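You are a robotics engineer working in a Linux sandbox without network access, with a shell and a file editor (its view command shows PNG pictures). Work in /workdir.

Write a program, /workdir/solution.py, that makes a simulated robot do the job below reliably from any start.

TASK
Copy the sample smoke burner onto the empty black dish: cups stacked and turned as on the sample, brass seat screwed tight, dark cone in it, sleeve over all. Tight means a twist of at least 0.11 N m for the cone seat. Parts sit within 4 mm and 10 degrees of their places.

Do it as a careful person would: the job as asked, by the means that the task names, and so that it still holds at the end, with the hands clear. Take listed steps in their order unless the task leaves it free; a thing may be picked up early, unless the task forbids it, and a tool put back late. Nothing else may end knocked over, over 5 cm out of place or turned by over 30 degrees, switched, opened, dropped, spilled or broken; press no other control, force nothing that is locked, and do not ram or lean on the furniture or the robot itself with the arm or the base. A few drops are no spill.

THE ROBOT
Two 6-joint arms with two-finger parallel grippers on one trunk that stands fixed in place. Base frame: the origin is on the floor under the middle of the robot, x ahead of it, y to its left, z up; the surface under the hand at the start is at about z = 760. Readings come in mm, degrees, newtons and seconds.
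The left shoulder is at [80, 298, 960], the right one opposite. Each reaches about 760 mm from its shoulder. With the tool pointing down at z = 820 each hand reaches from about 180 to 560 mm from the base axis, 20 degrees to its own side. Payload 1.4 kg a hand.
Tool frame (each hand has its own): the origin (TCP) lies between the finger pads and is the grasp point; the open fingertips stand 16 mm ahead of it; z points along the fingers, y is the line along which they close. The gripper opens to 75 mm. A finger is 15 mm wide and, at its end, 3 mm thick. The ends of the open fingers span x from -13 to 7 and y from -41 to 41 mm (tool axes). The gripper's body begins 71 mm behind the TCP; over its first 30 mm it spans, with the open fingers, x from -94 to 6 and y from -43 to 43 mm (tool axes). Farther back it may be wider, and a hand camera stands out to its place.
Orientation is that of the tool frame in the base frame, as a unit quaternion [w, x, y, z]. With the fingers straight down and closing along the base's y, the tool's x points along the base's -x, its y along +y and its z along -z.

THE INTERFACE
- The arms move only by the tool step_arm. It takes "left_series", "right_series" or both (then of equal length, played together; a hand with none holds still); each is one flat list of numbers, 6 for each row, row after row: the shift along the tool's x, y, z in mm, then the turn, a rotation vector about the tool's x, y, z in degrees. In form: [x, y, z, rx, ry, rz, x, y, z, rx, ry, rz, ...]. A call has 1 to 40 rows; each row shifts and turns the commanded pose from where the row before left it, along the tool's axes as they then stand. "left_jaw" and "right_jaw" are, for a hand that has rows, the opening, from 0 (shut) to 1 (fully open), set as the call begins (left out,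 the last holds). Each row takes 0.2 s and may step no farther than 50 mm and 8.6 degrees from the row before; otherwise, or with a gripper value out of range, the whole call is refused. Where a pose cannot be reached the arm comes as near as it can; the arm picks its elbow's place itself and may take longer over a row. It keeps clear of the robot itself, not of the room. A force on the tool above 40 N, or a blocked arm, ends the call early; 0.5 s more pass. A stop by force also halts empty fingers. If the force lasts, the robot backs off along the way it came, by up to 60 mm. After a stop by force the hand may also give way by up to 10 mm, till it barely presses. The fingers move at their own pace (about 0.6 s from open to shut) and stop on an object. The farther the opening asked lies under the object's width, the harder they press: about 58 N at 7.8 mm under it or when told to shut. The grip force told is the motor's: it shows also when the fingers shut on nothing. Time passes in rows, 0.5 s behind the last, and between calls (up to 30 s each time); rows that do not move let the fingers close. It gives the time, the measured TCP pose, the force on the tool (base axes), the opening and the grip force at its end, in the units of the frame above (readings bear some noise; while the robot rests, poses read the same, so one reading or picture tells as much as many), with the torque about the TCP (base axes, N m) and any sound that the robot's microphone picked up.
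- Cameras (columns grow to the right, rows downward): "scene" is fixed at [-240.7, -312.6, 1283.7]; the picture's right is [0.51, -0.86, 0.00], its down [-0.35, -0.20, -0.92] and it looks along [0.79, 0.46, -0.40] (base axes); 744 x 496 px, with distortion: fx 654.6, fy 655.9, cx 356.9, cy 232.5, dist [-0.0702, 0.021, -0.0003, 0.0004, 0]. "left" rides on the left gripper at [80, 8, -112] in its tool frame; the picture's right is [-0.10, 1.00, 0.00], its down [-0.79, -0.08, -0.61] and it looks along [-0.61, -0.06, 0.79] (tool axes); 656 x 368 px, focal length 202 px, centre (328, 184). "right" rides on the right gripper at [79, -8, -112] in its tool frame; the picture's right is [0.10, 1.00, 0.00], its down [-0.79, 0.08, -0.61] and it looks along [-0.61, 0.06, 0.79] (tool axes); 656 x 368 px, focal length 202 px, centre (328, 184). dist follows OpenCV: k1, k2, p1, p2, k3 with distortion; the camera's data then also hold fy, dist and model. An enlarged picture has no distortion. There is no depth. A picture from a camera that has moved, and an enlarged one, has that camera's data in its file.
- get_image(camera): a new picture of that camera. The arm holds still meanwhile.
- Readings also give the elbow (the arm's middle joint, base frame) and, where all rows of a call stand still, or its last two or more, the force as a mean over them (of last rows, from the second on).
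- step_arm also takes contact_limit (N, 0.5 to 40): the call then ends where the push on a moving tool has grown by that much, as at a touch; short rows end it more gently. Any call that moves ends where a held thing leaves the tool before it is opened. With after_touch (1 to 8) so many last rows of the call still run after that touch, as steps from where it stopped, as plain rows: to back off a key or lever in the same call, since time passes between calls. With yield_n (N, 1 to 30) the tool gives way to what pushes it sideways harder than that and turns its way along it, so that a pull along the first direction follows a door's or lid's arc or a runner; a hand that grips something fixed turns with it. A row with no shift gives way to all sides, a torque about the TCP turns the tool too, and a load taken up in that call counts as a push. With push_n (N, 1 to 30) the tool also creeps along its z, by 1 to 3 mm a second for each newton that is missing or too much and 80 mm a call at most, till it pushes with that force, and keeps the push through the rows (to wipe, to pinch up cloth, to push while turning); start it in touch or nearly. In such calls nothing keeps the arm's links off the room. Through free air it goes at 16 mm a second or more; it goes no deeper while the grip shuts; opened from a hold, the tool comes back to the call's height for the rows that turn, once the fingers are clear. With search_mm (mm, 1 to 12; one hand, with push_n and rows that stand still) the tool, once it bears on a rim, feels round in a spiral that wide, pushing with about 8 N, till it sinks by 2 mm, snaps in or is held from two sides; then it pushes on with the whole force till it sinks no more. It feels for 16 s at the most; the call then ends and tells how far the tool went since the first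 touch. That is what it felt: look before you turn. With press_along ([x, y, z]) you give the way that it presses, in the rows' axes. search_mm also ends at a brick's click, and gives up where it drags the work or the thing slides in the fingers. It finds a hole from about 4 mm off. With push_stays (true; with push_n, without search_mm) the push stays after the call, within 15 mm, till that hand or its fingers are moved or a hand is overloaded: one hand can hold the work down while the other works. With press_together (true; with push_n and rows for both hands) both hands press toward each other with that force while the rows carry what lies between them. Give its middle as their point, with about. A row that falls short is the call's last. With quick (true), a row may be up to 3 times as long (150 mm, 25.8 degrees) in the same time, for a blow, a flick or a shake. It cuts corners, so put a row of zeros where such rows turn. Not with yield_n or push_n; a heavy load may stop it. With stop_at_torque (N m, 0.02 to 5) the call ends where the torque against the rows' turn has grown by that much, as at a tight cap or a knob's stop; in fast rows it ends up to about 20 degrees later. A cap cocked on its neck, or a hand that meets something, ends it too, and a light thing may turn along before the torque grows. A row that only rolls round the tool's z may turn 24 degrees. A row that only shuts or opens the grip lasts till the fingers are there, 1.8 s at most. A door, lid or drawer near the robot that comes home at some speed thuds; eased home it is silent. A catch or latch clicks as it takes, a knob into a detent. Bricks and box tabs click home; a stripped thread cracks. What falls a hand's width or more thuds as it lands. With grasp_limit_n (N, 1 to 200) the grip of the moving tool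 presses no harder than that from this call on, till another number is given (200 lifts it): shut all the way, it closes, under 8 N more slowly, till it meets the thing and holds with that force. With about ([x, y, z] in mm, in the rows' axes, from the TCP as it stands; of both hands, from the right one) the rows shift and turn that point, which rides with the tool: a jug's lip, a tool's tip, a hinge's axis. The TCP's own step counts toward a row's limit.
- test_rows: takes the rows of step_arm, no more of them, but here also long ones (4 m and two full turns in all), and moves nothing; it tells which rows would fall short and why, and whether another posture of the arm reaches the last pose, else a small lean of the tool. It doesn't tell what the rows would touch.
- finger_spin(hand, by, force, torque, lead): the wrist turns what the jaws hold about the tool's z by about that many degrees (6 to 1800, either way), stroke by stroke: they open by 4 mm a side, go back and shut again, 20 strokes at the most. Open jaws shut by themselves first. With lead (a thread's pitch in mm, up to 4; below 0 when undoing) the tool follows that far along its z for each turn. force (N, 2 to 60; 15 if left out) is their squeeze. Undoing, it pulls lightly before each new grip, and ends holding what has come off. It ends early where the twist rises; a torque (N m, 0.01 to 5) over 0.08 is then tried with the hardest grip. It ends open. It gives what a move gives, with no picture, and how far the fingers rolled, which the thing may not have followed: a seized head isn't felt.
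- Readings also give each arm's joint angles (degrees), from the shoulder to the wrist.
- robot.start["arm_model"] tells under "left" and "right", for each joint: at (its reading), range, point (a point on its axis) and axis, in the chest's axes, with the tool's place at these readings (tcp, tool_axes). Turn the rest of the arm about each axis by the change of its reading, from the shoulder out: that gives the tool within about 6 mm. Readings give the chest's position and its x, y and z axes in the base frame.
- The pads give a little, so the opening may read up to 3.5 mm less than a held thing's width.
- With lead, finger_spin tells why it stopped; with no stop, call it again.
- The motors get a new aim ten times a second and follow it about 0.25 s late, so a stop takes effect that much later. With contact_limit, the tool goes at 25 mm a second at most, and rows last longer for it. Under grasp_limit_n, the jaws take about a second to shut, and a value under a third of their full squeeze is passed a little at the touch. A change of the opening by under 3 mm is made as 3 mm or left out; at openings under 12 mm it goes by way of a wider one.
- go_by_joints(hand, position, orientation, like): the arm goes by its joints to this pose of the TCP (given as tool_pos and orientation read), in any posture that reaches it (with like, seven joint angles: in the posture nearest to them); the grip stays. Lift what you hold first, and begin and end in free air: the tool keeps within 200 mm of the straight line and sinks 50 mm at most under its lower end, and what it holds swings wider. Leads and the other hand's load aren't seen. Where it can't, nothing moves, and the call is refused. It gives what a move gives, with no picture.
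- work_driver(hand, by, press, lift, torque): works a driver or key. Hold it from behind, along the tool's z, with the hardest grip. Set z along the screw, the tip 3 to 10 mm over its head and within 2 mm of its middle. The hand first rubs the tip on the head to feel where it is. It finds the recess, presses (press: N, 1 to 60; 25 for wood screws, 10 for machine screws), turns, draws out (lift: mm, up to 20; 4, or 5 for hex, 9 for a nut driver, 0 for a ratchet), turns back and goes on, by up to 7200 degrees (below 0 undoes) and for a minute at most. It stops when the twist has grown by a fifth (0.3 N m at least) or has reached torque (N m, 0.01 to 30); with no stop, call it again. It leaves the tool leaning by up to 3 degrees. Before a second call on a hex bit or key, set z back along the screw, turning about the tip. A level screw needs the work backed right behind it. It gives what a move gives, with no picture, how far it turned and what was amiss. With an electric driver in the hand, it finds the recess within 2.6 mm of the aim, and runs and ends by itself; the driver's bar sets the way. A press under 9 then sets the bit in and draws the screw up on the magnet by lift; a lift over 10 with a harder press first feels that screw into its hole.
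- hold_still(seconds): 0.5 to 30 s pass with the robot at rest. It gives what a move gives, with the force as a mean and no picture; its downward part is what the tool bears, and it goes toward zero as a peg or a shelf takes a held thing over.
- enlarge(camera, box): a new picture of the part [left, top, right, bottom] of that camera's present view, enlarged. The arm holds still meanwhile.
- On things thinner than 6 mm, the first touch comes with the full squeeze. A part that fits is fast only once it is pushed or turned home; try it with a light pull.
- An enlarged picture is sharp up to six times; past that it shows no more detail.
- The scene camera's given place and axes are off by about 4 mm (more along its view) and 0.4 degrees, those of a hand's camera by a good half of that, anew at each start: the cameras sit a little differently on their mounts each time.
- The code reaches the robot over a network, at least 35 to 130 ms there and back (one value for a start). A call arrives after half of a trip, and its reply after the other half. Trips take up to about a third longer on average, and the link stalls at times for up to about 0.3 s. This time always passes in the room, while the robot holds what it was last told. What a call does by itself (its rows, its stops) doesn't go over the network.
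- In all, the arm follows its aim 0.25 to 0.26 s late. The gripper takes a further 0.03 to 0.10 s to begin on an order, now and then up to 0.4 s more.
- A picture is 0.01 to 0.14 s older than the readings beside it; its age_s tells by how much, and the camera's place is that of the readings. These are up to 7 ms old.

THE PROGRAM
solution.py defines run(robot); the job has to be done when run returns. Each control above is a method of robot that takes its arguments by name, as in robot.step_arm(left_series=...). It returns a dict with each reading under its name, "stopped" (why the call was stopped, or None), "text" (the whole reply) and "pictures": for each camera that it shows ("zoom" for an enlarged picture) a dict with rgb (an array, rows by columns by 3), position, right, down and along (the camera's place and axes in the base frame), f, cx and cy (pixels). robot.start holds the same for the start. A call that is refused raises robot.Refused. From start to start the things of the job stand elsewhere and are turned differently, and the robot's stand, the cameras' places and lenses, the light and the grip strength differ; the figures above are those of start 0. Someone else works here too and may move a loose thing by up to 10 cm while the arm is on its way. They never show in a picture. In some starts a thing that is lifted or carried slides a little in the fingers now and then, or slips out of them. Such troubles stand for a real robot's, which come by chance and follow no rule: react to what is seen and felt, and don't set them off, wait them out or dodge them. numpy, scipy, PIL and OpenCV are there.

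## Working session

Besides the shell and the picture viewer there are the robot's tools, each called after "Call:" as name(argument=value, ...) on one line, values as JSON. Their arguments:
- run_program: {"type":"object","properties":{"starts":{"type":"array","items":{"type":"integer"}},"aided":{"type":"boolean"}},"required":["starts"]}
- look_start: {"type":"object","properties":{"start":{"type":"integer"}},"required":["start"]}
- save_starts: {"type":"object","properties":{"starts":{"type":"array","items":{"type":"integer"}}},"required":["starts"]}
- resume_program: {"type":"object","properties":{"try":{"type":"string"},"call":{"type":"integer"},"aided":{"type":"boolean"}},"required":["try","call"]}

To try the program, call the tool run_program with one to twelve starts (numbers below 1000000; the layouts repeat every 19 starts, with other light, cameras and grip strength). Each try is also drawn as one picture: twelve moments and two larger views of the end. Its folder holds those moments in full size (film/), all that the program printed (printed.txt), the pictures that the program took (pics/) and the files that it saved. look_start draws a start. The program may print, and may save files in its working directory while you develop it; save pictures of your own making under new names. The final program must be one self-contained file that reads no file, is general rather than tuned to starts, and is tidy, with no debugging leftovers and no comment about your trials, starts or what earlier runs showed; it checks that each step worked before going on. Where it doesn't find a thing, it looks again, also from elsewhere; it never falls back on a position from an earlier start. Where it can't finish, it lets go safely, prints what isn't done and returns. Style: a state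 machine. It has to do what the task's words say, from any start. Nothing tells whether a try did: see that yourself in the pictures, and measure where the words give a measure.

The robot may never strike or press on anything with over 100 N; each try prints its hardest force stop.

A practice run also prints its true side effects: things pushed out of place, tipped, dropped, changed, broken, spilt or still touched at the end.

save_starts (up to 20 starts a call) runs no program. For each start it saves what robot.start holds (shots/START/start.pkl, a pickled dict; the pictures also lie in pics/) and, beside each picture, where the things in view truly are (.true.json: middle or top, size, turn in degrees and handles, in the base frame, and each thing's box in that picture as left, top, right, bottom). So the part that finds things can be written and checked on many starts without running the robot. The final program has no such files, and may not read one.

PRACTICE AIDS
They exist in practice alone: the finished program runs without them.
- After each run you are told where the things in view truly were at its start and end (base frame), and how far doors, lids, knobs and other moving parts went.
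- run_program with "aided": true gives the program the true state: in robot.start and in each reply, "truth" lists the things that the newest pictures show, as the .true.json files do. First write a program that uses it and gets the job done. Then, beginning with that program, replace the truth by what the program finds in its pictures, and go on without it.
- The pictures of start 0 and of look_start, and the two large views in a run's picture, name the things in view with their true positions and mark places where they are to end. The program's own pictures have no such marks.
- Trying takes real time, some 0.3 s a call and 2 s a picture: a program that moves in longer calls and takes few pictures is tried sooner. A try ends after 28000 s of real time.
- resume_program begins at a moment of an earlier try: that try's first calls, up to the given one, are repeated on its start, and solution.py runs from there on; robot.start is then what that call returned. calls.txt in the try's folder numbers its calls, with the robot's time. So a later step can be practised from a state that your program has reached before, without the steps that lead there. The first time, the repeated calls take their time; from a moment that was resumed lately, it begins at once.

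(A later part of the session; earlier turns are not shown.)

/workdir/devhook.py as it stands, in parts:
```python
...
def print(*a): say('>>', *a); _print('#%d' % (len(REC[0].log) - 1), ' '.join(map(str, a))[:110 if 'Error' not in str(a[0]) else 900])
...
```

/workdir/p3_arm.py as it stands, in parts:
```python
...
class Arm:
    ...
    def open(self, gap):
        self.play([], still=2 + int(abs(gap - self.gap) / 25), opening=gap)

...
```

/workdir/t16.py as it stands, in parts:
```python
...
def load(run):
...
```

```bash
cd /workdir && cat p2_vision.py p2b_search.py; cat devhook.py tr.sh
```

```text
# ---------------------------------------------------------------------------------------------------
# Outlines: short pieces of a thing's edges (pairs of points), as seen from an eye in the thing's frame
# ---------------------------------------------------------------------------------------------------

CORNERS = np.array([[1, 1], [-1, 1], [-1, -1], [1, -1]])


def ring(radius, z, count, x=0.0):
    angle = np.linspace(0, 2 * np.pi, count, endpoint=False)[:, None] + [0, 0.01]
    return np.stack([x + radius * np.cos(angle), radius * np.sin(angle), z + 0 * angle], -1)


def line(a, b, count):
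    share = ((np.arange(count) + 0.5) / count)[:, None] + [0, 0.01]
    return np.asarray(a, float) + share[..., None] * np.subtract(b, a)


def facing(pieces, eye, least=0.15):
    """The pieces of a ring on the side towards the eye, or with least below 0 on the other side."""
    out, view = pieces[:, 0, :2], eye[:2] - pieces[:, 0, :2]
    share = (out * view).sum(1) / (norm(out, axis=1) * norm(view, axis=1))
    return pieces[share > least] if least > 0 else pieces[share < least]


def flanks(eye, r0, z0, r1, z1, count):
    """The two sides of a round body."""
    half = np.arccos(np.clip((r0 + (r1 - r0) * (eye[2] - z0) / (z1 - z0)) / norm(eye[:2]), -1, 1))
    angles = np.arctan2(eye[1], eye[0]) + np.array([-half, half])
    return np.concatenate([line([r0 * np.cos(a), r0 * np.sin(a), z0], [r1 * np.cos(a), r1 * np.sin(a), z1], count)
                           for a in angles])


def square_sides(half, z, count):
    return [line([*half * (0.9 * a + 0.1 * b), z], [*half * (0.1 * a + 0.9 * b), z], count)
            for a, b in zip(CORNERS, np.roll(CORNERS, -1, 0))]


def hidden_by(points, eye, radius, z0, z1):
    """Which points a cylinder around the z axis hides from the eye."""
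    view = eye - points
    a, b = (view[:, :2] ** 2).sum(1) + 1e-9, (points[:, :2] * view[:, :2]).sum(1)
    root = np.sqrt(np.maximum(b * b - a * ((points[:, :2] ** 2).sum(1) - radius ** 2), 0))
    enter, leave = np.maximum((-b - root) / a, 1e-3), np.minimum((-b + root) / a, 1)
    heights = points[:, 2] + np.stack([enter, leave]) * view[:, 2]
    return (leave > enter) & (heights.max(0) > z0) & (heights.min(0) < z1)


def unless_behind(pieces, eye, radius, z0, z1):
    return pieces[~hidden_by(pieces[:, 0], eye, radius, z0, z1)]


def dish_outline(eye):
    rings = [ring(DISH_RADIUS, DISH_HEIGHT, 60), ring(DISH_INNER, DISH_HEIGHT, 60), ring(BOSS_RADIUS, BOSS_TOP, 16)]
    parts = [unless_behind(np.concatenate(rings), eye, 6.5, 0, POST_TOP)]
    parts += [line([*POST_HALF * c, BOSS_TOP + 5], [*POST_HALF * c, POST_SHOULDER - 1], 20)
              for c in CORNERS if (c * eye[:2]).max() > POST_HALF]
    for side in square_sides(POST_HALF, POST_SHOULDER, 5):
        if side[2, 0, :2] @ eye[:2] > 0.3 * POST_HALF * norm(eye[:2]):
            parts.append(side)
    parts += [flanks(eye, STUD_RADIUS, 89, STUD_RADIUS, 97, 6), facing(ring(1.9, POST_TOP, 12), eye, -0.5)]
    return np.concatenate(parts)


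def cup_outline(eye):
    return np.concatenate([ring(HUB_RADIUS, HUB_HEIGHT, 44), *square_sides(HOLE_HALF, HUB_HEIGHT, 7),
                           flanks(eye, HUB_RADIUS + 0.5, 14, HUB_RADIUS + 0.05, 23, 5)])


def seat_outline(eye):
    return np.concatenate([ring(SEAT_RADIUS, SEAT_HEIGHT, 53), facing(ring(SEAT_INNER, SEAT_HEIGHT, 41), eye, -0.01),
                           facing(ring(SEAT_INNER, SEAT_FLOOR, 31), eye, -0.5),
                           facing(ring(SEAT_RADIUS, SEAT_NECK, 37), eye),
                           flanks(eye, SEAT_RADIUS + 0.2, SEAT_NECK, SEAT_RADIUS + 0.2, SEAT_HEIGHT - 1, 5)])


def cone_outline(eye):
    points = np.concatenate([ring(radius, z, 48)[:, 0] for radius, z in CONE_PROFILE])
    axis = points.mean(0) - eye
    across = np.cross(axis, [0, 0, 1]) / norm(axis[:2])
    flat = (points - eye) @ np.array([across, np.cross(axis / norm(axis), across)]).T
    flat = flat * (axis @ axis / ((points - eye) @ axis))[:, None]
    hull = cv2.convexHull(flat.astype(np.float32), returnPoints=False)[:, 0]
    hull = np.r_[hull, hull[0]]
    way = np.r_[0, np.cumsum(norm(np.diff(flat[hull], axis=0), axis=1))]
    stations = (np.arange(60)[:, None] + [0.5, 0.6]) * way[-1] / 60
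    return np.stack([np.interp(stations, way, points[hull, k]) for k in (X, Y, Z)], -1)


def sleeve_rim(foot):
    return [ring(SLEEVE_RADIUS, foot + z, 60) for z in (SLEEVE_HEIGHT, SLEEVE_HEIGHT - SLEEVE_BAND)]


def sleeve_outline(eye):
    foot = [ring(SLEEVE_RADIUS, z, 40) for z in (0, SLEEVE_BAND)]
    return np.concatenate([*sleeve_rim(0), *foot, flanks(eye, SLEEVE_RADIUS, 20, SLEEVE_RADIUS, SLEEVE_HEIGHT - 10, 10)])


def sample_outline(eye):
    dish = [facing(ring(radius, DISH_HEIGHT, 60), eye) for radius in (DISH_RADIUS, DISH_INNER)]
    return np.concatenate([*sleeve_rim(DISH_FLOOR), *dish])


def finger_outline(gap):
    one = np.concatenate([line([5.8, 2.45, 14], [5.7, 5.75, -4], 10), line([5.85, 7.55, -14], [5.75, 18.6, -40], 10),
                          line([-5.5, -0.7, 12], [-45.65, 1.9, -30], 16), line([5.4, 0.3, 14], [5.4, 2.2, 14], 3)])
    one = one + [0, gap / 2, 0]
    return np.concatenate([one, one * [1, -1, 1]])


def gripper_hulls(gap):
    """Convex bodies, in the tool's frame, that cover what the hand's own camera sees of the gripper."""
    finger = np.array([[7, -1, 15], [7, 3.5, 15], [-6, -1.5, 15], [-75, 1, -60], [7, 1, -60], [7, 28, -55]])
    finger = finger + [0, gap / 2, 0]
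    wide = max(46, gap / 2 + 34)
    return [finger, finger * [1, -1, 1], np.array(list(itertools.product((-94, 7), (-wide, wide), (-140, -56))))]


def solids(name):
    """Cylinders (x, radius, bottom, top) that cover a thing."""
    if name in LEAVES:
        offset, radius = LEAVES[name]
        return [(0, HUB_RADIUS + 0.5, 0, HUB_HEIGHT), (offset, radius + 1.5, 0, LEAF_HEIGHT)]
    return {"seat": [(0, SEAT_RADIUS + 0.5, 0, SEAT_HEIGHT)],
            "cone": [(0, CONE_RADIUS, 0, 15), (0, 6.5, 15, CONE_HEIGHT)],
            "sleeve": [(0, SLEEVE_RADIUS, 0, SLEEVE_HEIGHT)],
            "dish": [(0, DISH_RADIUS, 0, DISH_HEIGHT), (0, 6, 0, POST_TOP)],
            "sample": [(0, DISH_RADIUS + 3, -PLINTH_HEIGHT, DISH_HEIGHT),
                       (0, SLEEVE_RADIUS, 0, DISH_FLOOR + SLEEVE_HEIGHT)]}[name]


OUTLINES = {"dish": dish_outline, "seat": seat_outline, "cone": cone_outline, "sleeve": sleeve_outline,
            "sample": sample_outline,
            **{name: cup_outline for name in LEAVES}}


# ---------------------------------------------------------------------------------------------------
# Pictures, and fitting outlines to them
# ---------------------------------------------------------------------------------------------------

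def camera_pose(shot):
    pose = shift(*shot["position"])
    pose[:3, :3] = Rotation.from_matrix(np.stack([shot["right"], shot["down"], shot["along"]], 1)).as_matrix()
    return pose


class Picture:
    """A picture without distortion. The points that its methods take are in the camera's frame."""

    def __init__(self, rgb, focal, centre, covered=None):
        self.rgb, self.focal, self.centre = rgb, float(focal), np.asarray(centre, float)
        self.covered = np.zeros(rgb.shape[:2], np.uint8) if covered is None else covered
        self.tensor = None

    @classmethod
    def of(cls, shot):
        rgb, focal, centre = np.ascontiguousarray(shot["rgb"]), shot["f"], (shot["cx"] - 0.5, shot["cy"] - 0.5)
        if "dist" in shot:
            given, even = (np.array([[focal, 0, centre[0]], [0, fy, centre[1]], [0, 0, 1]])
                           for fy in (shot.get("fy", focal), focal))
            rgb = cv2.undistort(rgb, given, np.asarray(shot["dist"], float), None, even)
        return cls(rgb, focal, centre)

    def shrunk(self, factor):
        if factor > 0.8:
            return self
        rgb, covered = (cv2.resize(image, None, fx=factor, fy=factor, interpolation=cv2.INTER_AREA)
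                        for image in (self.rgb, self.covered))
        return Picture(rgb, self.focal * factor, (self.centre + 0.5) * factor - 0.5, covered)

    def project(self, points):
        return self.centre + self.focal * points[..., :2] / np.maximum(points[..., 2:], 1.0)

    def ray(self, pixel):
        return np.r_[(pixel - self.centre) / self.focal, 1.0]

    def cover(self, corners):
        cv2.fillConvexPoly(self.covered, cv2.convexHull(self.project(corners).round().astype(np.int32)), 255)

    @staticmethod
    def sample(image, pixels, outside=0):
        flat = pixels.reshape(-1, 2).astype(np.float32)
        rows = np.resize(flat, (len(flat) // 1000 + 1, 1000, 2))
        values = cv2.remap(image, rows, None, cv2.INTER_LINEAR, borderValue=outside)
        return values.reshape(-1, *image.shape[2:])[:len(flat)].reshape(pixels.shape[:-1] + image.shape[2:])

    def shows(self, pixels):
        return self.sample(self.covered, pixels, 255) < 64

    def contrast(self, pixels, normals):
        """How steeply the colour changes along the normals, and not across them."""
        if self.tensor is None:
            image = cv2.GaussianBlur(16 * np.sqrt(self.rgb.astype(np.float32) + 8), (0, 0), 0.9)
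            gx, gy = (cv2.Sobel(image, cv2.CV_32F, *order, scale=1 / 8) for order in ((1, 0), (0, 1)))
            self.tensor = np.dstack([(gx * gx - gy * gy).sum(2), 2 * (gx * gy).sum(2)])
            self.tensor[self.covered > 0] = 0
        tensor = self.sample(self.tensor, pixels)
        a, b = normals[:, :1], normals[:, 1:]
        return np.sqrt(np.maximum(tensor[..., 0] * (a * a - b * b) + tensor[..., 1] * 2 * a * b, 0))

    def trace(self, pieces):
        """The pixels and normals of an outline's pieces."""
        ends = self.project(pieces)
        along = ends[:, 1] - ends[:, 0]
        return ends[:, 0], along[:, ::-1] * [-1, 1] / (norm(along, axis=1)[:, None] + 1e-12)

    def edge_offsets(self, pixels, normals, reach):
        """How far along its normal the nearest clear edge lies from each pixel, and how clear it is."""
        steps = np.arange(-reach - 1, reach + 1.01, 0.5)
        strength = self.contrast(pixels[:, None] + steps[:, None] * normals[:, None], normals)
        inner = strength[:, 2:-2]
        peaks = (inner >= strength[:, 1:-3]) & (inner > strength[:, 3:-1]) & (inner > 1.2)
        merit = peaks * inner / (inner + 6) * np.exp(-(steps[2:-2] / reach) ** 2)
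        best, rows = merit.argmax(1) + 2, np.arange(len(pixels))
        before, peak, after = (strength[rows, best + k] for k in (-2, 0, 2))
        fine = np.clip((after - before) / (2 * np.maximum(2 * peak - before - after, 1e-3)), -0.6, 0.6)
        return steps[best] + fine, peaks.any(1) * peak / (peak + 3)


@dataclass
class Fit:
    pose: np.ndarray      # of the thing, in the camera's frame
    support: float        # the share of its visible outline that lies on edges
    count: int            # how many pieces of the outline were visible
    covariance: np.ndarray


def concealed(points, blockers):
    """Which points, in the camera's frame, lie behind one of the cylinders (pose, radius, bottom, top)."""
    hidden = np.zeros(len(points), bool)
    for place, radius, z0, z1 in blockers:
        back = inv(place)
        hidden |= hidden_by(carry(back, points), back[:3, 3], radius, z0, z1)
    return hidden


def visible_pieces(outline, pose, blockers):
    pieces = carry(pose, outline(inv(pose)[:3, 3]))
    return pieces[~concealed(pieces[:, 0], blockers)]


def refine(pictures, outline, pose, prior, spread, blockers, reaches):
    """Pulls the outline onto the edges of pictures from one place; spread is the prior's, per step axis."""
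    stiffness = np.diag(1 / np.square(np.asarray(spread, float)))
    for reach in reaches:
        pieces = visible_pieces(outline, pose, blockers)
        slopes, misses, weights = [], [], []
        for picture in pictures:
            shown = pieces[picture.shows(picture.project(pieces[:, 0]))]
            pixels, normals = picture.trace(shown)
            miss, weight = picture.edge_offsets(pixels, normals, reach)
            points = shown[:, 0]
            pull = np.c_[normals, -(normals * points[:, :2]).sum(1) / points[:, 2]] * picture.focal / points[:, 2:]
            pull, local = pull @ pose[:3, :3], carry(inv(pose), points)
            slopes.append(np.c_[pull, np.radians(np.cross(local, pull))])
            misses.append(miss)
            weights.append(weight)
        slope, miss, weight = (np.concatenate(part) for part in (slopes, misses, weights))
        step = np.zeros(6)
        for _ in range(4):
            trust = weight / (1 + ((miss - slope @ step) / (0.3 * reach)) ** 2) ** 2 / 0.8 ** 2
            normal = slope.T @ (trust[:, None] * slope) + stiffness
            step = np.linalg.solve(normal, slope.T @ (trust * miss) - stiffness @ to_step(inv(prior) @ pose))
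        pose = pose @ from_step(step)
    agrees = (np.abs(miss - slope @ step) < 1.0) * np.minimum(weight / 0.5, 1)
    return Fit(pose, agrees.sum() / max(len(agrees), 20), len(agrees), inv(normal))


def best_shifts(picture, pieces, reach, count):
    """The shifts (pixels) under which the outline best matches the edges, each with its score."""
    pixels, normals = picture.trace(pieces[::max(1, len(pieces) // 90)])
    steps = np.arange(-np.ceil(reach), np.ceil(reach) + 0.5)
    grid = np.stack(np.meshgrid(steps, steps), -1)
    strength = picture.contrast(pixels[:, None] + grid.reshape(-1, 2), normals)
    score = (strength / (strength + 6)).mean(0).reshape(grid.shape[:2]).astype(np.float32)
    peaks = np.argwhere(score >= cv2.dilate(score, np.ones((5, 5))))
    return sorted(((score[i, j], grid[i, j]) for i, j in peaks), key=lambda peak: -peak[0])[:count]


def fit_outline(pictures, outline, guesses, spread, blockers=(), tries=3):
    """Finds the thing near one of the guessed poses. The first picture shows the most of it."""
    first = pictures[0]
    extent = np.ptp(first.project(carry(guesses[0], outline(inv(guesses[0])[:3, 3])[:, 0])), axis=0).max()
    small = first.shrunk((150 if extent * guesses[0][2, 3] / first.focal > 80 else 60) / extent)
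    starts = []
    for guess in guesses:
        pieces = visible_pieces(outline, guess, blockers)
        if len(pieces) < 10:
            continue
        reach = np.clip(2.5 * spread[0] * small.focal / guess[2, 3], 3, 60)
        middle = pieces[:, 0].mean(0)
        for score, moved in best_shifts(small, pieces, reach, tries):
            ray = small.ray(small.project(middle) + moved)
            swing = np.degrees(np.cross(middle / norm(middle), ray / norm(ray)))
            starts.append((score, from_step(np.r_[0, 0, 0, swing]) @ guess, guess))
    fits = [refine(pictures, outline, guesses[0], guesses[0], spread, blockers, (3, 2, 2, 2))]
    for _, pose, guess in sorted(starts, key=lambda start: -start[0])[:tries + len(guesses) // 2]:
        pose = refine([small], outline, pose, guess, spread, blockers, (4, 3, 2, 2)).pose
        fits.append(refine(pictures, outline, pose, guess, spread, blockers, (4, 3, 2, 2, 2)))
    return max(fits, key=lambda fit: fit.support)



# ---------------------------------------------------------------------------------------------------
# Searching the table by edges and colours
# ---------------------------------------------------------------------------------------------------

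# Hue, how far it may be off, and the ranges of saturation and of brightness.
COLOURS = {"green cup": (108, 25, (0.25, 1.0), (0.15, 1.0)), "teal cup": (178, 16, (0.28, 1.0), (0.25, 1.0)),
           "pink cup": (337, 16, (0.12, 0.52), (0.35, 1.0)), "gold": (43, 13, (0.33, 0.95), (0.22, 1.0)),
           "brass": (39, 21, (0.28, 1.0), (0.25, 1.0)), "brown": (18, 13, (0.3, 0.75), (0.1, 0.55)),
           "black": (0, 180, (0.0, 0.3), (0.0, 0.35))}


def likeness(rgb, colour):
    """From 0 to 1: how well each of the RGB values fits a colour."""
    hue, saturation, value = cv2.cvtColor(rgb.reshape(-1, 1, 3).astype(np.float32) / 255, cv2.COLOR_RGB2HSV)[:, 0].T
    middle, width, saturations, values = COLOURS[colour]
    off = [np.maximum(np.abs(wrap(hue - middle)) - width, 0) / 7,
           (saturation - saturation.clip(*saturations)) / 0.07, (value - value.clip(*values)) / 0.07]
    return np.exp(-np.square(off).sum(0)).reshape(rgb.shape[:-1])


def patches(name, eye):
    """Points on a thing that the eye sees, in groups of one colour."""
    def near_side(radius, *heights):
        return np.concatenate([facing(ring(radius, z, 14), eye * [9, 9, 1], 0.2)[:, 0] for z in heights])

    if name in LEAVES:
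        return [(name, np.concatenate([near_side(HUB_RADIUS, 15, 20), ring(8, HUB_HEIGHT, 5)[:, 0]]))]
    if name == "seat":
        return [("brass", np.concatenate([near_side(SEAT_RADIUS, 10, 16), ring(9, SEAT_HEIGHT, 6)[:, 0]]))]
    if name == "cone":
        return [("brown", np.concatenate([ring(4, 5, 5), ring(3, 13, 4), ring(1.5, 22, 3)])[:, 0])]
    if name == "dish":
        return [("gold", line([0, 0, 40], [0, 0, 95], 10)[:, 0]), ("black", ring(45, DISH_FLOOR, 14)[:, 0])]
    rim = ring(SLEEVE_RADIUS - 1, SLEEVE_HEIGHT - SLEEVE_BAND / 2, 36)[:, 0]
    if name == "sleeve":
        return [("gold", rim), ("gold", near_side(SLEEVE_RADIUS, SLEEVE_BAND / 2))]
    return [("gold", rim + [0, 0, DISH_FLOOR]), ("black", near_side(DISH_RADIUS, 6, 11))]


def colour_match(picture, name, pose, moves=np.zeros((1, 3))):
    """How well a thing's colours fit, at its pose in the camera's frame shifted by each of the moves."""
    shares = []
    for colour, points in patches(name, inv(pose)[:3, 3]):
        pixels = picture.project(carry(pose, points)[:, None] + moves)
        shown = picture.shows(pixels)
        shares.append((likeness(picture.sample(picture.rgb, pixels), colour) * shown).sum(0)
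                      / np.maximum(shown.sum(0), 0.6 * len(points) + 1e-3))
    return shares[0] * (0.5 + 0.5 * shares[-1])


def foot_height(name):
    return TABLE + PLINTH_HEIGHT * (name == "sample")


def scan(picture, camera, name, area):
    """The spots (score, x, y) in the area (two corners) at which the picture seems to show the thing."""
    step, side = 2.0, 30
    xs, ys = (np.arange(low, high, step * side) for low, high in zip(*area))
    offsets = np.stack(np.meshgrid(*2 * [np.arange(side) * step], indexing="ij"), -1).reshape(-1, 2)
    back, middle = inv(camera), offsets.mean(0)
    moves = (offsets - middle) @ back[:3, :2].T
    scores, smaller = np.zeros((len(xs), side, len(ys), side), np.float32), {}
    for (i, x), (j, y) in itertools.product(enumerate(xs), enumerate(ys)):
        pose = back @ shift(x + middle[0], y + middle[1], foot_height(name))
        if pose[2, 3] < 80:
            continue
        level = max(0, round(2 * np.log2(picture.focal / pose[2, 3] * step / 1.6)))
        if level not in smaller:
            smaller[level] = picture.shrunk(0.5 ** (level / 2))
        small = smaller[level]
        colours = colour_match(small, name, pose, moves)
        likely = colours > 0.25
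        if likely.any():
            pieces = visible_pieces(OUTLINES[name], pose, [])
            pieces = pieces[::max(1, len(pieces) // 45)]
            strength = small.contrast(small.project(pieces[:, :1] + moves[likely]), small.trace(pieces)[1])
            colours[likely] *= (strength / (strength + 6)).mean(0)
            scores[i, :, j] = (colours * likely).reshape(side, side)
    scores = scores.reshape(len(xs) * side, -1)
    peaks = np.argwhere((scores >= cv2.dilate(scores, np.ones((15, 15)))) & (scores > 0.05))
    return sorted(((scores[i, j], xs[0] + i * step, ys[0] + j * step) for i, j in peaks), reverse=True)


def leaf_matches(picture, name, pose, turns, blockers=()):
    """How well colours and edges fit a cup's leaf, with the cup at its pose turned by each of the turns."""
    offset, radius = LEAVES[name]
    picture = picture.shrunk(pose[2, 3] / picture.focal)
    rim = carry(pose @ spin(Z, turns), ring(radius - 0.7, LEAF_HEIGHT, 30, offset).reshape(-1, 3)).reshape(-1, 2, 3)
    pixels, normals = picture.trace(rim)
    shown = picture.shows(pixels) & ~concealed(rim[:, 0], [(pose, HUB_RADIUS + 1, 0, HUB_HEIGHT), *blockers])
    shown = shown.reshape(len(turns), -1)
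    inward = pixels.reshape(*shown.shape, 2)
    inward = 0.88 * inward + 0.12 * inward.mean(1, keepdims=True)
    strength = picture.contrast(pixels[:, None], normals).reshape(shown.shape)
    colours, edges = ((fits * shown).sum(1) / np.maximum(shown.sum(1), 15)
                      for fits in (likeness(picture.sample(picture.rgb, inward), name), strength / (strength + 6)))
    return 4 * colours * edges ** 2


def peak_direction(turns, matches):
    """The middle of the highest peak of matches around the circle, and how far it stands above the rest."""
    apart = np.abs(wrap(turns - turns[matches.argmax()]))
    weights = np.maximum(matches - matches.max() / 2, 0) * (apart < 70)
    middle = np.degrees(np.angle((weights * np.exp(1j * np.radians(turns))).sum()))
    return middle, matches.max() - matches[apart >= 70].max()



# ---- dev hooks
import pickle, time, os, traceback
np.set_printoptions(precision=1, suppress=True, linewidth=200, floatmode='fixed')
class Rec:
    def __init__(s, robot):
        s.r = robot; s.start = robot.start; s.Refused = robot.Refused; s.log = [('start', {}, s.strip(robot.start))]; s.clock = 0
    def strip(s, r):
        d = dict(r); d['pictures'] = {c: {k: v for k, v in p.items() if k != 'rgb'} for c, p in r.get('pictures', {}).items()}
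        return d
    def __getattr__(s, n):
        def f(**k):
            r = getattr(s.r, n)(**k); s.log.append((n, k, s.strip(r))); s.clock = r.get('clock', s.clock)
            snd = [l for l in r['text'].split('\n') if 'sound' in l.lower() or 'heard' in l.lower() or 'out of reach' in l]
            if snd or r['stopped']: say('!!', snd, r['stopped'])
            return r
        return f
REC = [None]; LOG = []; NFIT = [0]; FITS = []
def say(*a): LOG.append('#%d ' % (len(REC[0].log) - 1) + ' '.join(str(x) for x in a))
_print = print
def print(*a): say('>>', *a); _print('#%d' % (len(REC[0].log) - 1), ' '.join(map(str, a))[:110 if 'Error' not in str(a[0]) else 900])
_fit_outline = fit_outline; LAST = [None]
def fit_outline(pictures, outline, guesses, spread, blockers=(), tries=3):
    fit = _fit_outline(pictures, outline, guesses, spread, blockers, tries); LAST[0] = (fit, pictures)
    p = pictures[-1]; k = 656 / p.rgb.shape[1]; im = cv2.resize(p.rgb[:, :, ::-1], None, fx=k, fy=k)
    for T, c in ((guesses[0], (255, 128, 0)), (fit.pose, (0, 0, 255))):
        U = p.project(visible_pieces(outline, T, blockers)[:, 0]); U = U[p.shows(U)] if len(U) else U
        for u in U[::(4 if c[0] else 1)]: cv2.circle(im, tuple(int(((x + .5) * k - .5) * 16) for x in u), 14, c, -1, cv2.LINE_AA, 4)
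    cv2.putText(im, '%.2f n%d' % (fit.support, fit.count), (5, 360), 0, .6, (0, 255, 255), 2)
    cv2.imwrite('fit_%03d.jpg' % (len(REC[0].log) - 1), im, [1, 80])
    return fit
def hook(cls, name, after):
    f = getattr(cls, name)
    def g(self, *a, **k):
        out = f(self, *a, **k); after(self, out, *a, **k); return out
    g.__name__ = name; setattr(cls, name, g)
_measure = Bench.measure
def measure(self, arm, name, guess, spread, *a, **k):
    LAST[0] = None; out = _measure(self, arm, name, guess, spread, *a, **k)
    if LAST[0] is None: return out
    fit, pics = LAST[0]; P = arm.camera @ fit.pose; col = colour_match(pics[0], name, fit.pose)[0]
    say(arm.hand[0], name, 'OK' if out[0] else 'NO', 'sup %.2f n%d col %.2f' % (fit.support, fit.count, col), 'd', to_step(inv(guess) @ P)[[0, 1, 2, 5]], 'at', P[:3, 3], 'h %.0f lean %.1f' % (heading(P), lean(P)), 'held' if arm.load == name else '')
    FITS.append((len(REC[0].log) - 1, arm.hand, name, bool(out[0]), fit.support, col, arm.camera, fit.pose, arm.load))
    return out
Bench.measure = measure
SCANS = []
def _cand(self, out, picture, camera, name):
    SCANS.append((len(REC[0].log) - 1, name, camera)); say('cand', name, [tuple(int(v) for v in p[:2, 3]) for p in out[:4]])
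hook(Bench, 'candidates', _cand)
hook(Arm, 'shut', lambda s, out, f: say(s.hand[0], 'shut', s.gap))
hook(Arm, 'settle', lambda s, out, g, *a: say(s.hand[0], 'settled', s.miss(g), 'F', s.force))
hook(Planner, 'choose_grip', lambda s, out, n, t: out[0] and say('grip', n, out[0].hand, 'tilt %.0f' % (180 - lean(out[1]))))
hook(Planner, 'choose_stroke', lambda s, out: say('stroke', out[0].hand, out[1:]))
hook(Planner, 'choose_spot', lambda s, out, *a: say('spot', out[:3, 3], heading(out)))
_nudge = Arm.nudge
hook(Arm, "lower", lambda s, out, h, *a: say('lower %.1f' % out, s.load_pose[:3, 3], 'down %.1f' % s.bearing_down))
hook(Job, 'miss', lambda s, out, arm, h: say('miss@%.0f' % h, out))
hook(Job, 'post_watch', lambda s, out, arm, *a: say('watch', out, s.bench.other(arm).pose[:3, 3], 'yaws %.0f %.0f' % (heading(s.bench.other(arm).pose @ FINGERS_DOWN), heading(s.above(arm, 0) @ FINGERS_DOWN))))
hook(Bench, 'inspect', lambda s, out, arm, n: say('inspect', n, None if out is None else to_step(inv(s.place(n)) @ out)))
_peak = peak_direction
def peak_direction(t, m):
    out = _peak(t, m); say('   leaf %.0f lead %.2f' % out); return out
def run(robot):
    r = REC[0] = Rec(robot); job = Job(r); t0 = time.time()
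    for n in 'begin survey search read_sample read_dish fetch look_closer set_aside stack_cup check_part retake start_seat screw tighten check_seat set_cone lower_sleeve recover finish give_up'.split():
        if not hasattr(job, n): continue
        def wrapped(n=n, f=getattr(job, n)):
            say('==', n, 't %.0f' % r.clock, *(['turned %.0f' % job.turned, 'idle', np.array(job.idle_twists[-1:]) * 100] if n in ('screw', 'tighten') else [])); return f()
        wrapped.__name__ = n; setattr(job, n, wrapped)
    try: job.run()
    except Exception: print(traceback.format_exc()[-700:])
    finally:
        say('design', job.design, 'models', [a.model for a in job.bench.arms], 'real %.0f s' % (time.time() - t0))
        pickle.dump(r.log, open('log.pkl', 'wb')); pickle.dump((FITS, SCANS), open('fits.pkl', 'wb')); open('trace.txt', 'w').write('\n'.join(LOG) + '\n')
#!/bin/bash
# tr.sh RUN a b [cols] [grep -v pattern]
awk -v a=$2 -v b=$3 '{n=substr($1,2)+0; if(n>=a&&n<=b)print}' /workdir/runs/$1/trace.txt | grep -v -E "${5:-   leaf|settled| shut}" | sed -e 's/  */ /g' -e 's/\[ /[/g' | cut -c1-${4:-125}
```

```bash
cd /workdir && grep -n -E "==|>>|lower|grip " runs/017_start4/trace.txt | cut -c1-130 | head -70; cat t21.py; cat ed.py; cat lib.py | head -60
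```

```text
1:#0 == begin t 0
2:#2 == survey t 2
73:#64 == read_sample t 47
86:#74 == read_dish t 61
89:#81 == fetch t 79
90:#81 grip green cup right tilt 28
99:#93 == stack_cup t 92
107:#111 lower -3.7 [501.7  -1.1 837.8] down 0.7
108:#117 lower -1.0 [501.5  -0.9 776.7] down 2.9
109:#119 == check_part t 128
114:#121 == fetch t 128
115:#121 grip teal cup left tilt 20
124:#136 == set_aside t 151
128:#141 lower 0.6 [349.5 164.5 759.6] down 3.3
129:#143 == fetch t 165
130:#143 grip teal cup left tilt 28
139:#157 == stack_cup t 184
147:#180 lower -3.0 [502.2  -1.3 838.8] down -1.0
148:#191 lower 29.2 [502.2  -1.5 831.2] down 4.2
149:#191 >> stack_cup: the teal cup does not slide down the post
150:#191 == recover t 220
151:#194 == read_dish t 226
156:#201 == stack_cup t 242
164:#236 lower -2.4 [498.7   0.4 839.1] down 1.7
165:#247 lower 20.8 [498.9   0.5 822.6] down 4.1
166:#247 >> stack_cup: the teal cup does not slide down the post
167:#247 == recover t 298
168:#250 == read_dish t 304
173:#257 == stack_cup t 321
181:#291 lower -2.7 [490.0   6.3 838.8] down 1.5
182:#302 lower 23.8 [491.0   6.2 825.5] down 5.1
183:#302 >> stack_cup: the teal cup does not slide down the post
184:#302 == recover t 375
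185:#305 == read_dish t 382
190:#312 == stack_cup t 398
198:#352 lower -1.9 [480.3  11.6 840.2] down 1.9
199:#362 lower 24.9 [480.2  11.2 827.1] down 4.3
200:#362 >> stack_cup: the teal cup does not slide down the post
201:#362 == recover t 456
202:#365 == read_dish t 462
209:#376 == stack_cup t 492
217:#405 lower -0.2 [473.0  15.7 842.1] down 2.0
218:#412 lower 39.3 [473.6  15.8 841.9] down 4.7
219:#412 >> stack_cup: the teal cup does not slide down the post
220:#412 == give_up t 527
221:#412 == recover t 527
222:#415 == set_aside t 532
226:#420 lower -2.6 [375.0 226.7 756.4] down -1.7
227:#423 >> not done: the sleeve is not in its place; the teal cup is not in its place; the pink cup is not in its place; the seat
from t16 import *
def joints(run,h):
    arms,out,L=load(run); a=arms[h]; C=rd(L[0][2],h); rows_=[]
    for i,(n,k,r) in enumerate(L):
        if n=='step_arm' and h+'_series' in k:
            for row in np.reshape(k[h+'_series'],(-1,6)): C=C@from_step(row)
            if r['stopped']: C=rd(r,h)
            rows_.append((i,len(k[h+'_series'])//6,inverse(a.base,C),inverse(a.base,rd(r,h)),C,rd(r,h)))
    return rows_
if __name__=='__main__':
    R_=joints(sys.argv[1],sys.argv[4])
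    for p,c in zip(R_,R_[1:]):
        if int(sys.argv[2])<=c[0]<=int(sys.argv[3]): print(c[0],c[1],'dcmd',(c[2]-p[2]).round(2),'dq',(c[3]-p[3]).round(2),'lag',(c[2]-c[3]).round(2),'dp',(c[5]-p[5])[:3,3].round(1))
def sub(f,a,b):
    s=open(f).read(); assert s.count(a)==1,(f,a,s.count(a)); open(f,'w').write(s.replace(a,b))
def block(f,a,b,new):
    s=open(f).read(); assert s.count(a)==1,(f,a,s.count(a)); i=s.index(a); j=s.index(b,i+len(a)) if b else len(s); open(f,'w').write(s[:i]+new+s[j:])
import pickle, numpy as np
np.set_printoptions(precision=2, suppress=True, linewidth=170)
for f in ('p1_geom.py','p2_vision.py','p2b_search.py','p3_arm.py'): exec(open('/workdir/'+f).read())
def rd(r,h):
    w,x,y,z=r[h+'_orientation']; T=shift(*r[h+'_tool_pos']); T[:3,:3]=Rotation.from_quat([x,y,z,w]).as_matrix(); return T
def jac(base,q):
    T=forward(base,q); D=forward(base,q+np.eye(6)*.01)
    return np.c_[(D[:,:3,3]-T[:3,3])/np.radians(.01)/1000, Rotation.from_matrix(D[:,:3,:3]@T[:3,:3].T).as_rotvec()/np.radians(.01)].T
import json,glob
def truth(s):
    d={}
    for f in glob.glob('/workdir/shots/%d/pics/*.true.json'%s):
        j=json.load(open(f)); j=j['things'] if isinstance(j,dict) else j
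        for t in j:
            if 'size' in t: d[t['name'],tuple(t['centre'])]=t
    return list(d.values())
NAMES = {'dish': 'burner dish', 'green cup': 'large leaf cup', 'teal cup': 'medium leaf cup', 'pink cup': 'small leaf cup', 'seat': 'cone seat', 'cone': 'backflow cone', 'sleeve': 'wind sleeve', 'sample': 'sample burner'}
def truepose(t):
    T = shift(*t['centre'][:2], t['foot_top_z'][0]) @ spin(Z, t['yaw'])
    if 'cup' in t['name']: T = T @ shift(-(t['size'][0] / 2 - 11.4))
    if 'sample' in t['name']: T = T @ shift(z=26)
    return T
def trueat(s):
    T={t['name']:t for t in truth(s)}
    return {n:truepose(T[k]) for n,k in NAMES.items() if k in T}
def loadshot(png):
    d=json.load(open(png[:-4]+'.json')); d['rgb']=cv2.imread(png)[:,:,::-1].copy(); return d
```

```bash
cd /workdir && ./tr.sh 017_start4 157 250 140; python3 t21.py 017_start4 165 194 left; python3 - <<'E'
import pickle,numpy as np
L=pickle.load(open('runs/017_start4/log.pkl','rb'))
for i in range(170,195):
    n,k,r=L[i]
    if n=='step_arm': print(i,np.round(r['left_tool_pos'],1),r['left_ft_force'],r['left_torque'],r['left_finger_gap'])
E
```

```text
#157 l teal cup OK sup 0.75 n52 col 0.50 d [-0.5 0.2 0.2 0.5] at [346.1 164.9 781.7] h 102 lean 0.6 held
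#157 == stack_cup t 184
#159 l teal cup OK sup 0.79 n52 col 0.35 d [-1.2 0.3 -0.6 -1.4] at [501.5 -2.9 877.3] h 177 lean 0.6 held
#161 l dish OK sup 0.92 n146 col 0.33 d [0.5 0.4 0.5 0.2] at [501.0 -0.9 760.5] h -1 lean 0.2 
#161 miss@104 [-0.7 2.0 12.8 0.3 -0.6 -1.7]
#165 l teal cup OK sup 0.87 n54 col 0.36 d [-2.0 0.2 -1.0 -2.0] at [502.9 -0.8 865.3] h 177 lean 0.8 held
#167 l dish OK sup 0.93 n125 col 0.22 d [-0.1 0.3 0.6 -0.5] at [500.6 -0.8 760.6] h -1 lean 0.1 
#167 miss@104 [-2.2 -0.0 0.6 -0.1 0.8 -1.3]
#180 lower -3.0 [502.2 -1.3 838.8] down -1.0
#191 lower 29.2 [502.2 -1.5 831.2] down 4.2
#191 >> stack_cup: the teal cup does not slide down the post
#191 == recover t 220
#194 == read_dish t 226
#196 l dish OK sup 0.98 n91 col 0.00 d [-5.5 3.2 0.3 0.0] at [495.2 2.5 760.3] h -1 lean 0.1 
#200 r dish OK sup 0.97 n187 col 0.68 d [-2.4 0.0 -0.0 2.6] at [493.5 2.4 760.0] h -5 lean 0.1 
#201 == stack_cup t 242
#204 l teal cup OK sup 0.87 n54 col 0.41 d [-1.0 0.1 -0.3 0.0] at [494.5 2.2 869.8] h 176 lean 1.5 held
#206 l dish OK sup 0.98 n126 col 0.25 d [1.3 -0.9 0.5 -0.3] at [495.3 1.3 760.5] h -4 lean 0.1 
#206 miss@104 [0.9 -0.8 5.3 -0.3 -1.5 0.2]
#208 l teal cup OK sup 0.87 n54 col 0.38 d [-0.7 -0.3 -0.1 -0.1] at [495.8 1.2 867.0] h 176 lean 0.3 held
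#210 l dish OK sup 0.94 n124 col 0.23 d [-0.2 -0.1 0.2 -0.1] at [495.6 0.9 760.2] h -4 lean 0.2 
#210 miss@104 [-0.1 -0.4 2.7 0.3 -0.2 0.0]
#236 lower -2.4 [498.7 0.4 839.1] down 1.7
#247 lower 20.8 [498.9 0.5 822.6] down 4.1
#247 >> stack_cup: the teal cup does not slide down the post
#247 == recover t 298
#250 == read_dish t 304
168 2 dcmd [-0.09 -0.31  0.77 -0.43  0.04  0.09] dq [-0.02 -0.17  0.46 -0.29  0.01  0.02] lag [-0.05 -0.97  0.64 -0.5  -0.04 -0.11] dp [-0.6  0.2 -0.7]
169 2 dcmd [-0.09 -0.24  0.64 -0.38  0.04  0.09] dq [-0.06 -0.21  0.52 -0.25 -0.13  0.1 ] lag [-0.07 -1.    0.76 -0.62  0.13 -0.12] dp [-1.3 -0.3 -0.7]
170 3 dcmd [-0.02 -0.06  0.79 -0.72  0.01  0.01] dq [-0.07 -0.32  1.45 -1.21  0.09  0.04] lag [-0.01 -0.74  0.1  -0.14  0.04 -0.15] dp [-1.   0.2 -3.8]
171 3 dcmd [ 0.01  0.1   0.51 -0.61 -0.   -0.01] dq [-0.01  0.09  0.04 -0.28 -0.03 -0.  ] lag [ 0.01 -0.74  0.58 -0.47  0.06 -0.16] dp [ 0.6 -0.7 -0.7]
172 3 dcmd [ 0.03 -0.06  0.79 -0.74 -0.01 -0.02] dq [-0.04 -0.07  0.62 -0.74  0.17  0.09] lag [ 0.07 -0.73  0.76 -0.46 -0.12 -0.28] dp [ 0.4 -0.2 -1.9]
173 3 dcmd [ 0.01 -0.14  0.93 -0.79 -0.01 -0.01] dq [ 0.05  0.03  1.02 -0.96 -0.08 -0.02] lag [ 0.04 -0.9   0.67 -0.29 -0.04 -0.27] dp [-0.4  0.6 -4.8]
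174 3 dcmd [-0.   -0.01  0.7  -0.69  0.    0.  ] dq [-0.04 -0.05  0.57 -0.61  0.08  0.01] lag [ 0.08 -0.85  0.8  -0.37 -0.12 -0.28] dp [-0.1 -0.1 -2. ]
175 3 dcmd [ 0.   -0.    0.69 -0.69 -0.   -0.  ] dq [ 0.05 -0.1   0.98 -1.04 -0.05 -0.05] lag [ 0.03 -0.75  0.51 -0.02 -0.07 -0.23] dp [ 0.1  0.3 -3.3]
176 3 dcmd [-0.02  0.01  0.66 -0.67  0.01  0.02] dq [ 0.01 -0.07  0.81 -0.9  -0.04 -0.02] lag [ 0.01 -0.67  0.36  0.21 -0.02 -0.19] dp [ 0.   0.  -2.8]
177 3 dcmd [-0.02  0.01  0.67 -0.68  0.01  0.02] dq [-0.05  0.19  0.29 -0.63  0.25 -0.03] lag [ 0.04 -0.85  0.75  0.16 -0.26 -0.14] dp [ 0.9 -0.3 -2.5]
178 2 dcmd [-0.05 -0.21  0.6  -0.37  0.02  0.04] dq [ 0.02 -0.17  0.45 -0.43 -0.02  0.08] lag [-0.03 -0.9   0.9   0.21 -0.23 -0.18] dp [ 0.   0.1 -0.5]
179 2 dcmd [-0.05 -0.21  0.6  -0.37  0.02  0.05] dq [-0.02 -0.15  0.47 -0.48 -0.05 -0.11] lag [-0.05 -0.96  1.03  0.32 -0.16 -0.03] dp [-0.2 -0.2 -0.7]
180 2 dcmd [ 0.   -0.13  0.45 -0.33 -0.   -0.  ] dq [ 0.03  0.07  0.32 -0.39 -0.01 -0.02] lag [-0.08 -1.15  1.17  0.39 -0.15 -0.01] dp [ 0.1  0.2 -1.9]
181 3 dcmd [-0.05 -0.07  1.04 -0.96  0.02  0.05] dq [-0.07 -0.26  1.14 -1.2  -0.    0.14] lag [-0.06 -0.97  1.07  0.63 -0.13 -0.1 ] dp [-0.5 -0.5 -2.6]
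182 3 dcmd [ 0.   -0.07  1.04 -0.98 -0.   -0.  ] dq [-0.   -0.25  1.24 -1.36  0.13  0.04] lag [-0.06 -0.79  0.88  1.01 -0.26 -0.15] dp [ 0.1  0.3 -3. ]
183 3 dcmd [-0.03 -0.06  1.03 -0.96  0.01  0.02] dq [-0.02 -0.36  0.79 -0.74 -0.06 -0.01] lag [-0.06 -0.48  1.11  0.79 -0.19 -0.11] dp [-0.4 -0.1 -0.3]
184 3 dcmd [-0.   -0.02  0.97 -0.95  0.    0.  ] dq [-0.02 -0.05  0.3  -0.35  0.11  0.1 ] lag [-0.04 -0.45  1.79  0.19 -0.29 -0.21] dp [ 0.1  0.  -0.7]
185 3 dcmd [-0.01 -0.03  0.98 -0.95  0.    0.01] dq [ 0.   -0.57  1.27 -1.26 -0.04 -0.07] lag [-0.06  0.09  1.5   0.51 -0.25 -0.14] dp [-0.2  0.1 -0.4]
186 3 dcmd [-0.   -0.01  0.96 -0.95  0.    0.  ] dq [ 0.02 -0.58  1.28 -1.26  0.09 -0.  ] lag [-0.08  0.66  1.18  0.82 -0.34 -0.13] dp [ 0.   0.6 -0.4]
187 2 dcmd [-0.04 -0.24  0.42 -0.17  0.02  0.04] dq [ 0.02 -0.23  0.48 -0.48 -0.14 -0.02] lag [-0.14  0.65  1.12  1.13 -0.19 -0.07] dp [-0.2 -0.1 -0.1]
188 2 dcmd [-0.01 -0.22  0.39 -0.16  0.01  0.01] dq [-0.02  0.    0.02 -0.02  0.01  0.02] lag [-0.14  0.42  1.49  0.99 -0.19 -0.08] dp [-0.1 -0.1 -0.1]
189 2 dcmd [ 0.05 -0.08  0.14 -0.08 -0.02 -0.05] dq [ 0.02  0.01  0.01 -0.02 -0.01 -0.02] lag [-0.11  0.33  1.63  0.93 -0.2  -0.11] dp [ 0.1  0.1 -0.1]
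190 2 dcmd [ 0.05 -0.07  0.13 -0.07 -0.02 -0.04] dq [0. 0. 0. 0. 0. 0.] lag [-0.06  0.26  1.75  0.86 -0.22 -0.15] dp [0. 0. 0.]
191 2 dcmd [ 0.05 -0.07  0.13 -0.07 -0.02 -0.04] dq [ 0.02  0.01  0.01 -0.02 -0.01 -0.02] lag [-0.03  0.18  1.87  0.82 -0.23 -0.18] dp [ 0.1  0.1 -0.1]
192 2 dcmd [0. 0. 0. 0. 0. 0.] dq [-0.01 -0.02  0.03 -0.01  0.    0.01] lag [-0.02  0.2   1.84  0.83 -0.23 -0.19] dp [-0.1  0.   0. ]
193 16 dcmd [ 0.03 -2.38 -8.38 10.74 -0.01 -0.03] dq [ 0.04 -1.2  -6.69 11.55 -0.2  -0.1 ] lag [-0.03 -0.97  0.15  0.02 -0.05 -0.12] dp [-10.7   7.9  33.4]
170 [491.1  -3.8 890.6] [1.5, -1.5, 0.7] [0.01, 0.0, -0.05] 21.1
171 [491.7  -4.5 889.9] [0.6, 0.0, 0.0] [-0.02, 0.01, -0.03] 21.1
172 [492.1  -4.7 888. ] [1.6, -1.6, 0.0] [0.04, 0.03, 0.01] 21.1
173 [491.7  -4.1 883.2] [2.0, -1.0, -1.1] [0.03, 0.03, -0.03] 21.1
174 [491.6  -4.2 881.2] [1.5, -1.8, 0.0] [0.04, 0.07, -0.01] 21.1
175 [491.7  -3.9 877.9] [1.7, -1.1, 1.4] [0.01, 0.02, 0.01] 21.1
176 [491.7  -3.9 875.1] [1.7, -2.2, -0.3] [-0.02, 0.02, 0.0] 21.1
177 [492.6  -4.2 872.6] [4.2, -3.1, 0.4] [0.03, 0.06, -0.01] 21.1
178 [492.6  -4.1 872.1] [2.0, -2.3, 0.4] [0.03, 0.0, -0.02] 21.1
179 [492.4  -4.3 871.4] [2.8, -1.6, 0.4] [0.0, 0.0, -0.02] 21.1
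180 [492.5  -4.1 869.5] [2.7, -2.0, -0.5] [0.01, 0.02, -0.06] 21.1
181 [492.   -4.6 866.9] [2.6, -1.5, -0.3] [-0.04, 0.01, 0.0] 21.1
182 [492.1  -4.3 863.9] [2.8, -2.9, 0.1] [-0.02, 0.01, 0.03] 21.1
183 [491.7  -4.4 863.6] [1.9, -1.2, 1.0] [-0.01, 0.04, 0.03] 21.1
184 [491.8  -4.4 862.9] [5.4, -3.0, 1.6] [-0.03, 0.0, 0.07] 21.1
185 [491.6  -4.3 862.5] [3.6, -2.3, 3.2] [-0.01, 0.02, 0.06] 21.1
186 [491.6  -3.7 862.1] [2.0, -1.8, 4.4] [-0.01, 0.08, 0.08] 21.1
187 [491.4  -3.8 862. ] [1.6, -2.3, 2.5] [0.01, 0.02, 0.01] 21.1
188 [491.3  -3.9 861.9] [3.3, -1.4, 4.2] [0.06, 0.09, 0.03] 21.1
189 [491.4  -3.8 861.8] [2.8, -1.6, 2.2] [0.04, 0.09, 0.02] 21.1
190 [491.4  -3.8 861.8] [1.6, -1.4, 3.2] [0.05, 0.1, 0.04] 21.1
191 [491.5  -3.7 861.7] [2.7, -1.6, 3.2] [-0.03, -0.02, 0.07] 21.1
192 [491.4  -3.7 861.7] [3.7, -1.9, 3.1] [0.07, 0.08, 0.05] 21.1
193 [480.7   4.2 895.1] [-1.0, 1.2, -1.0] [-0.04, -0.04, 0.02] 21.1
194 [480.8   4.1 895.2] [0.1, 0.4, -0.8] [0.04, 0.03, 0.0] 21.1
```

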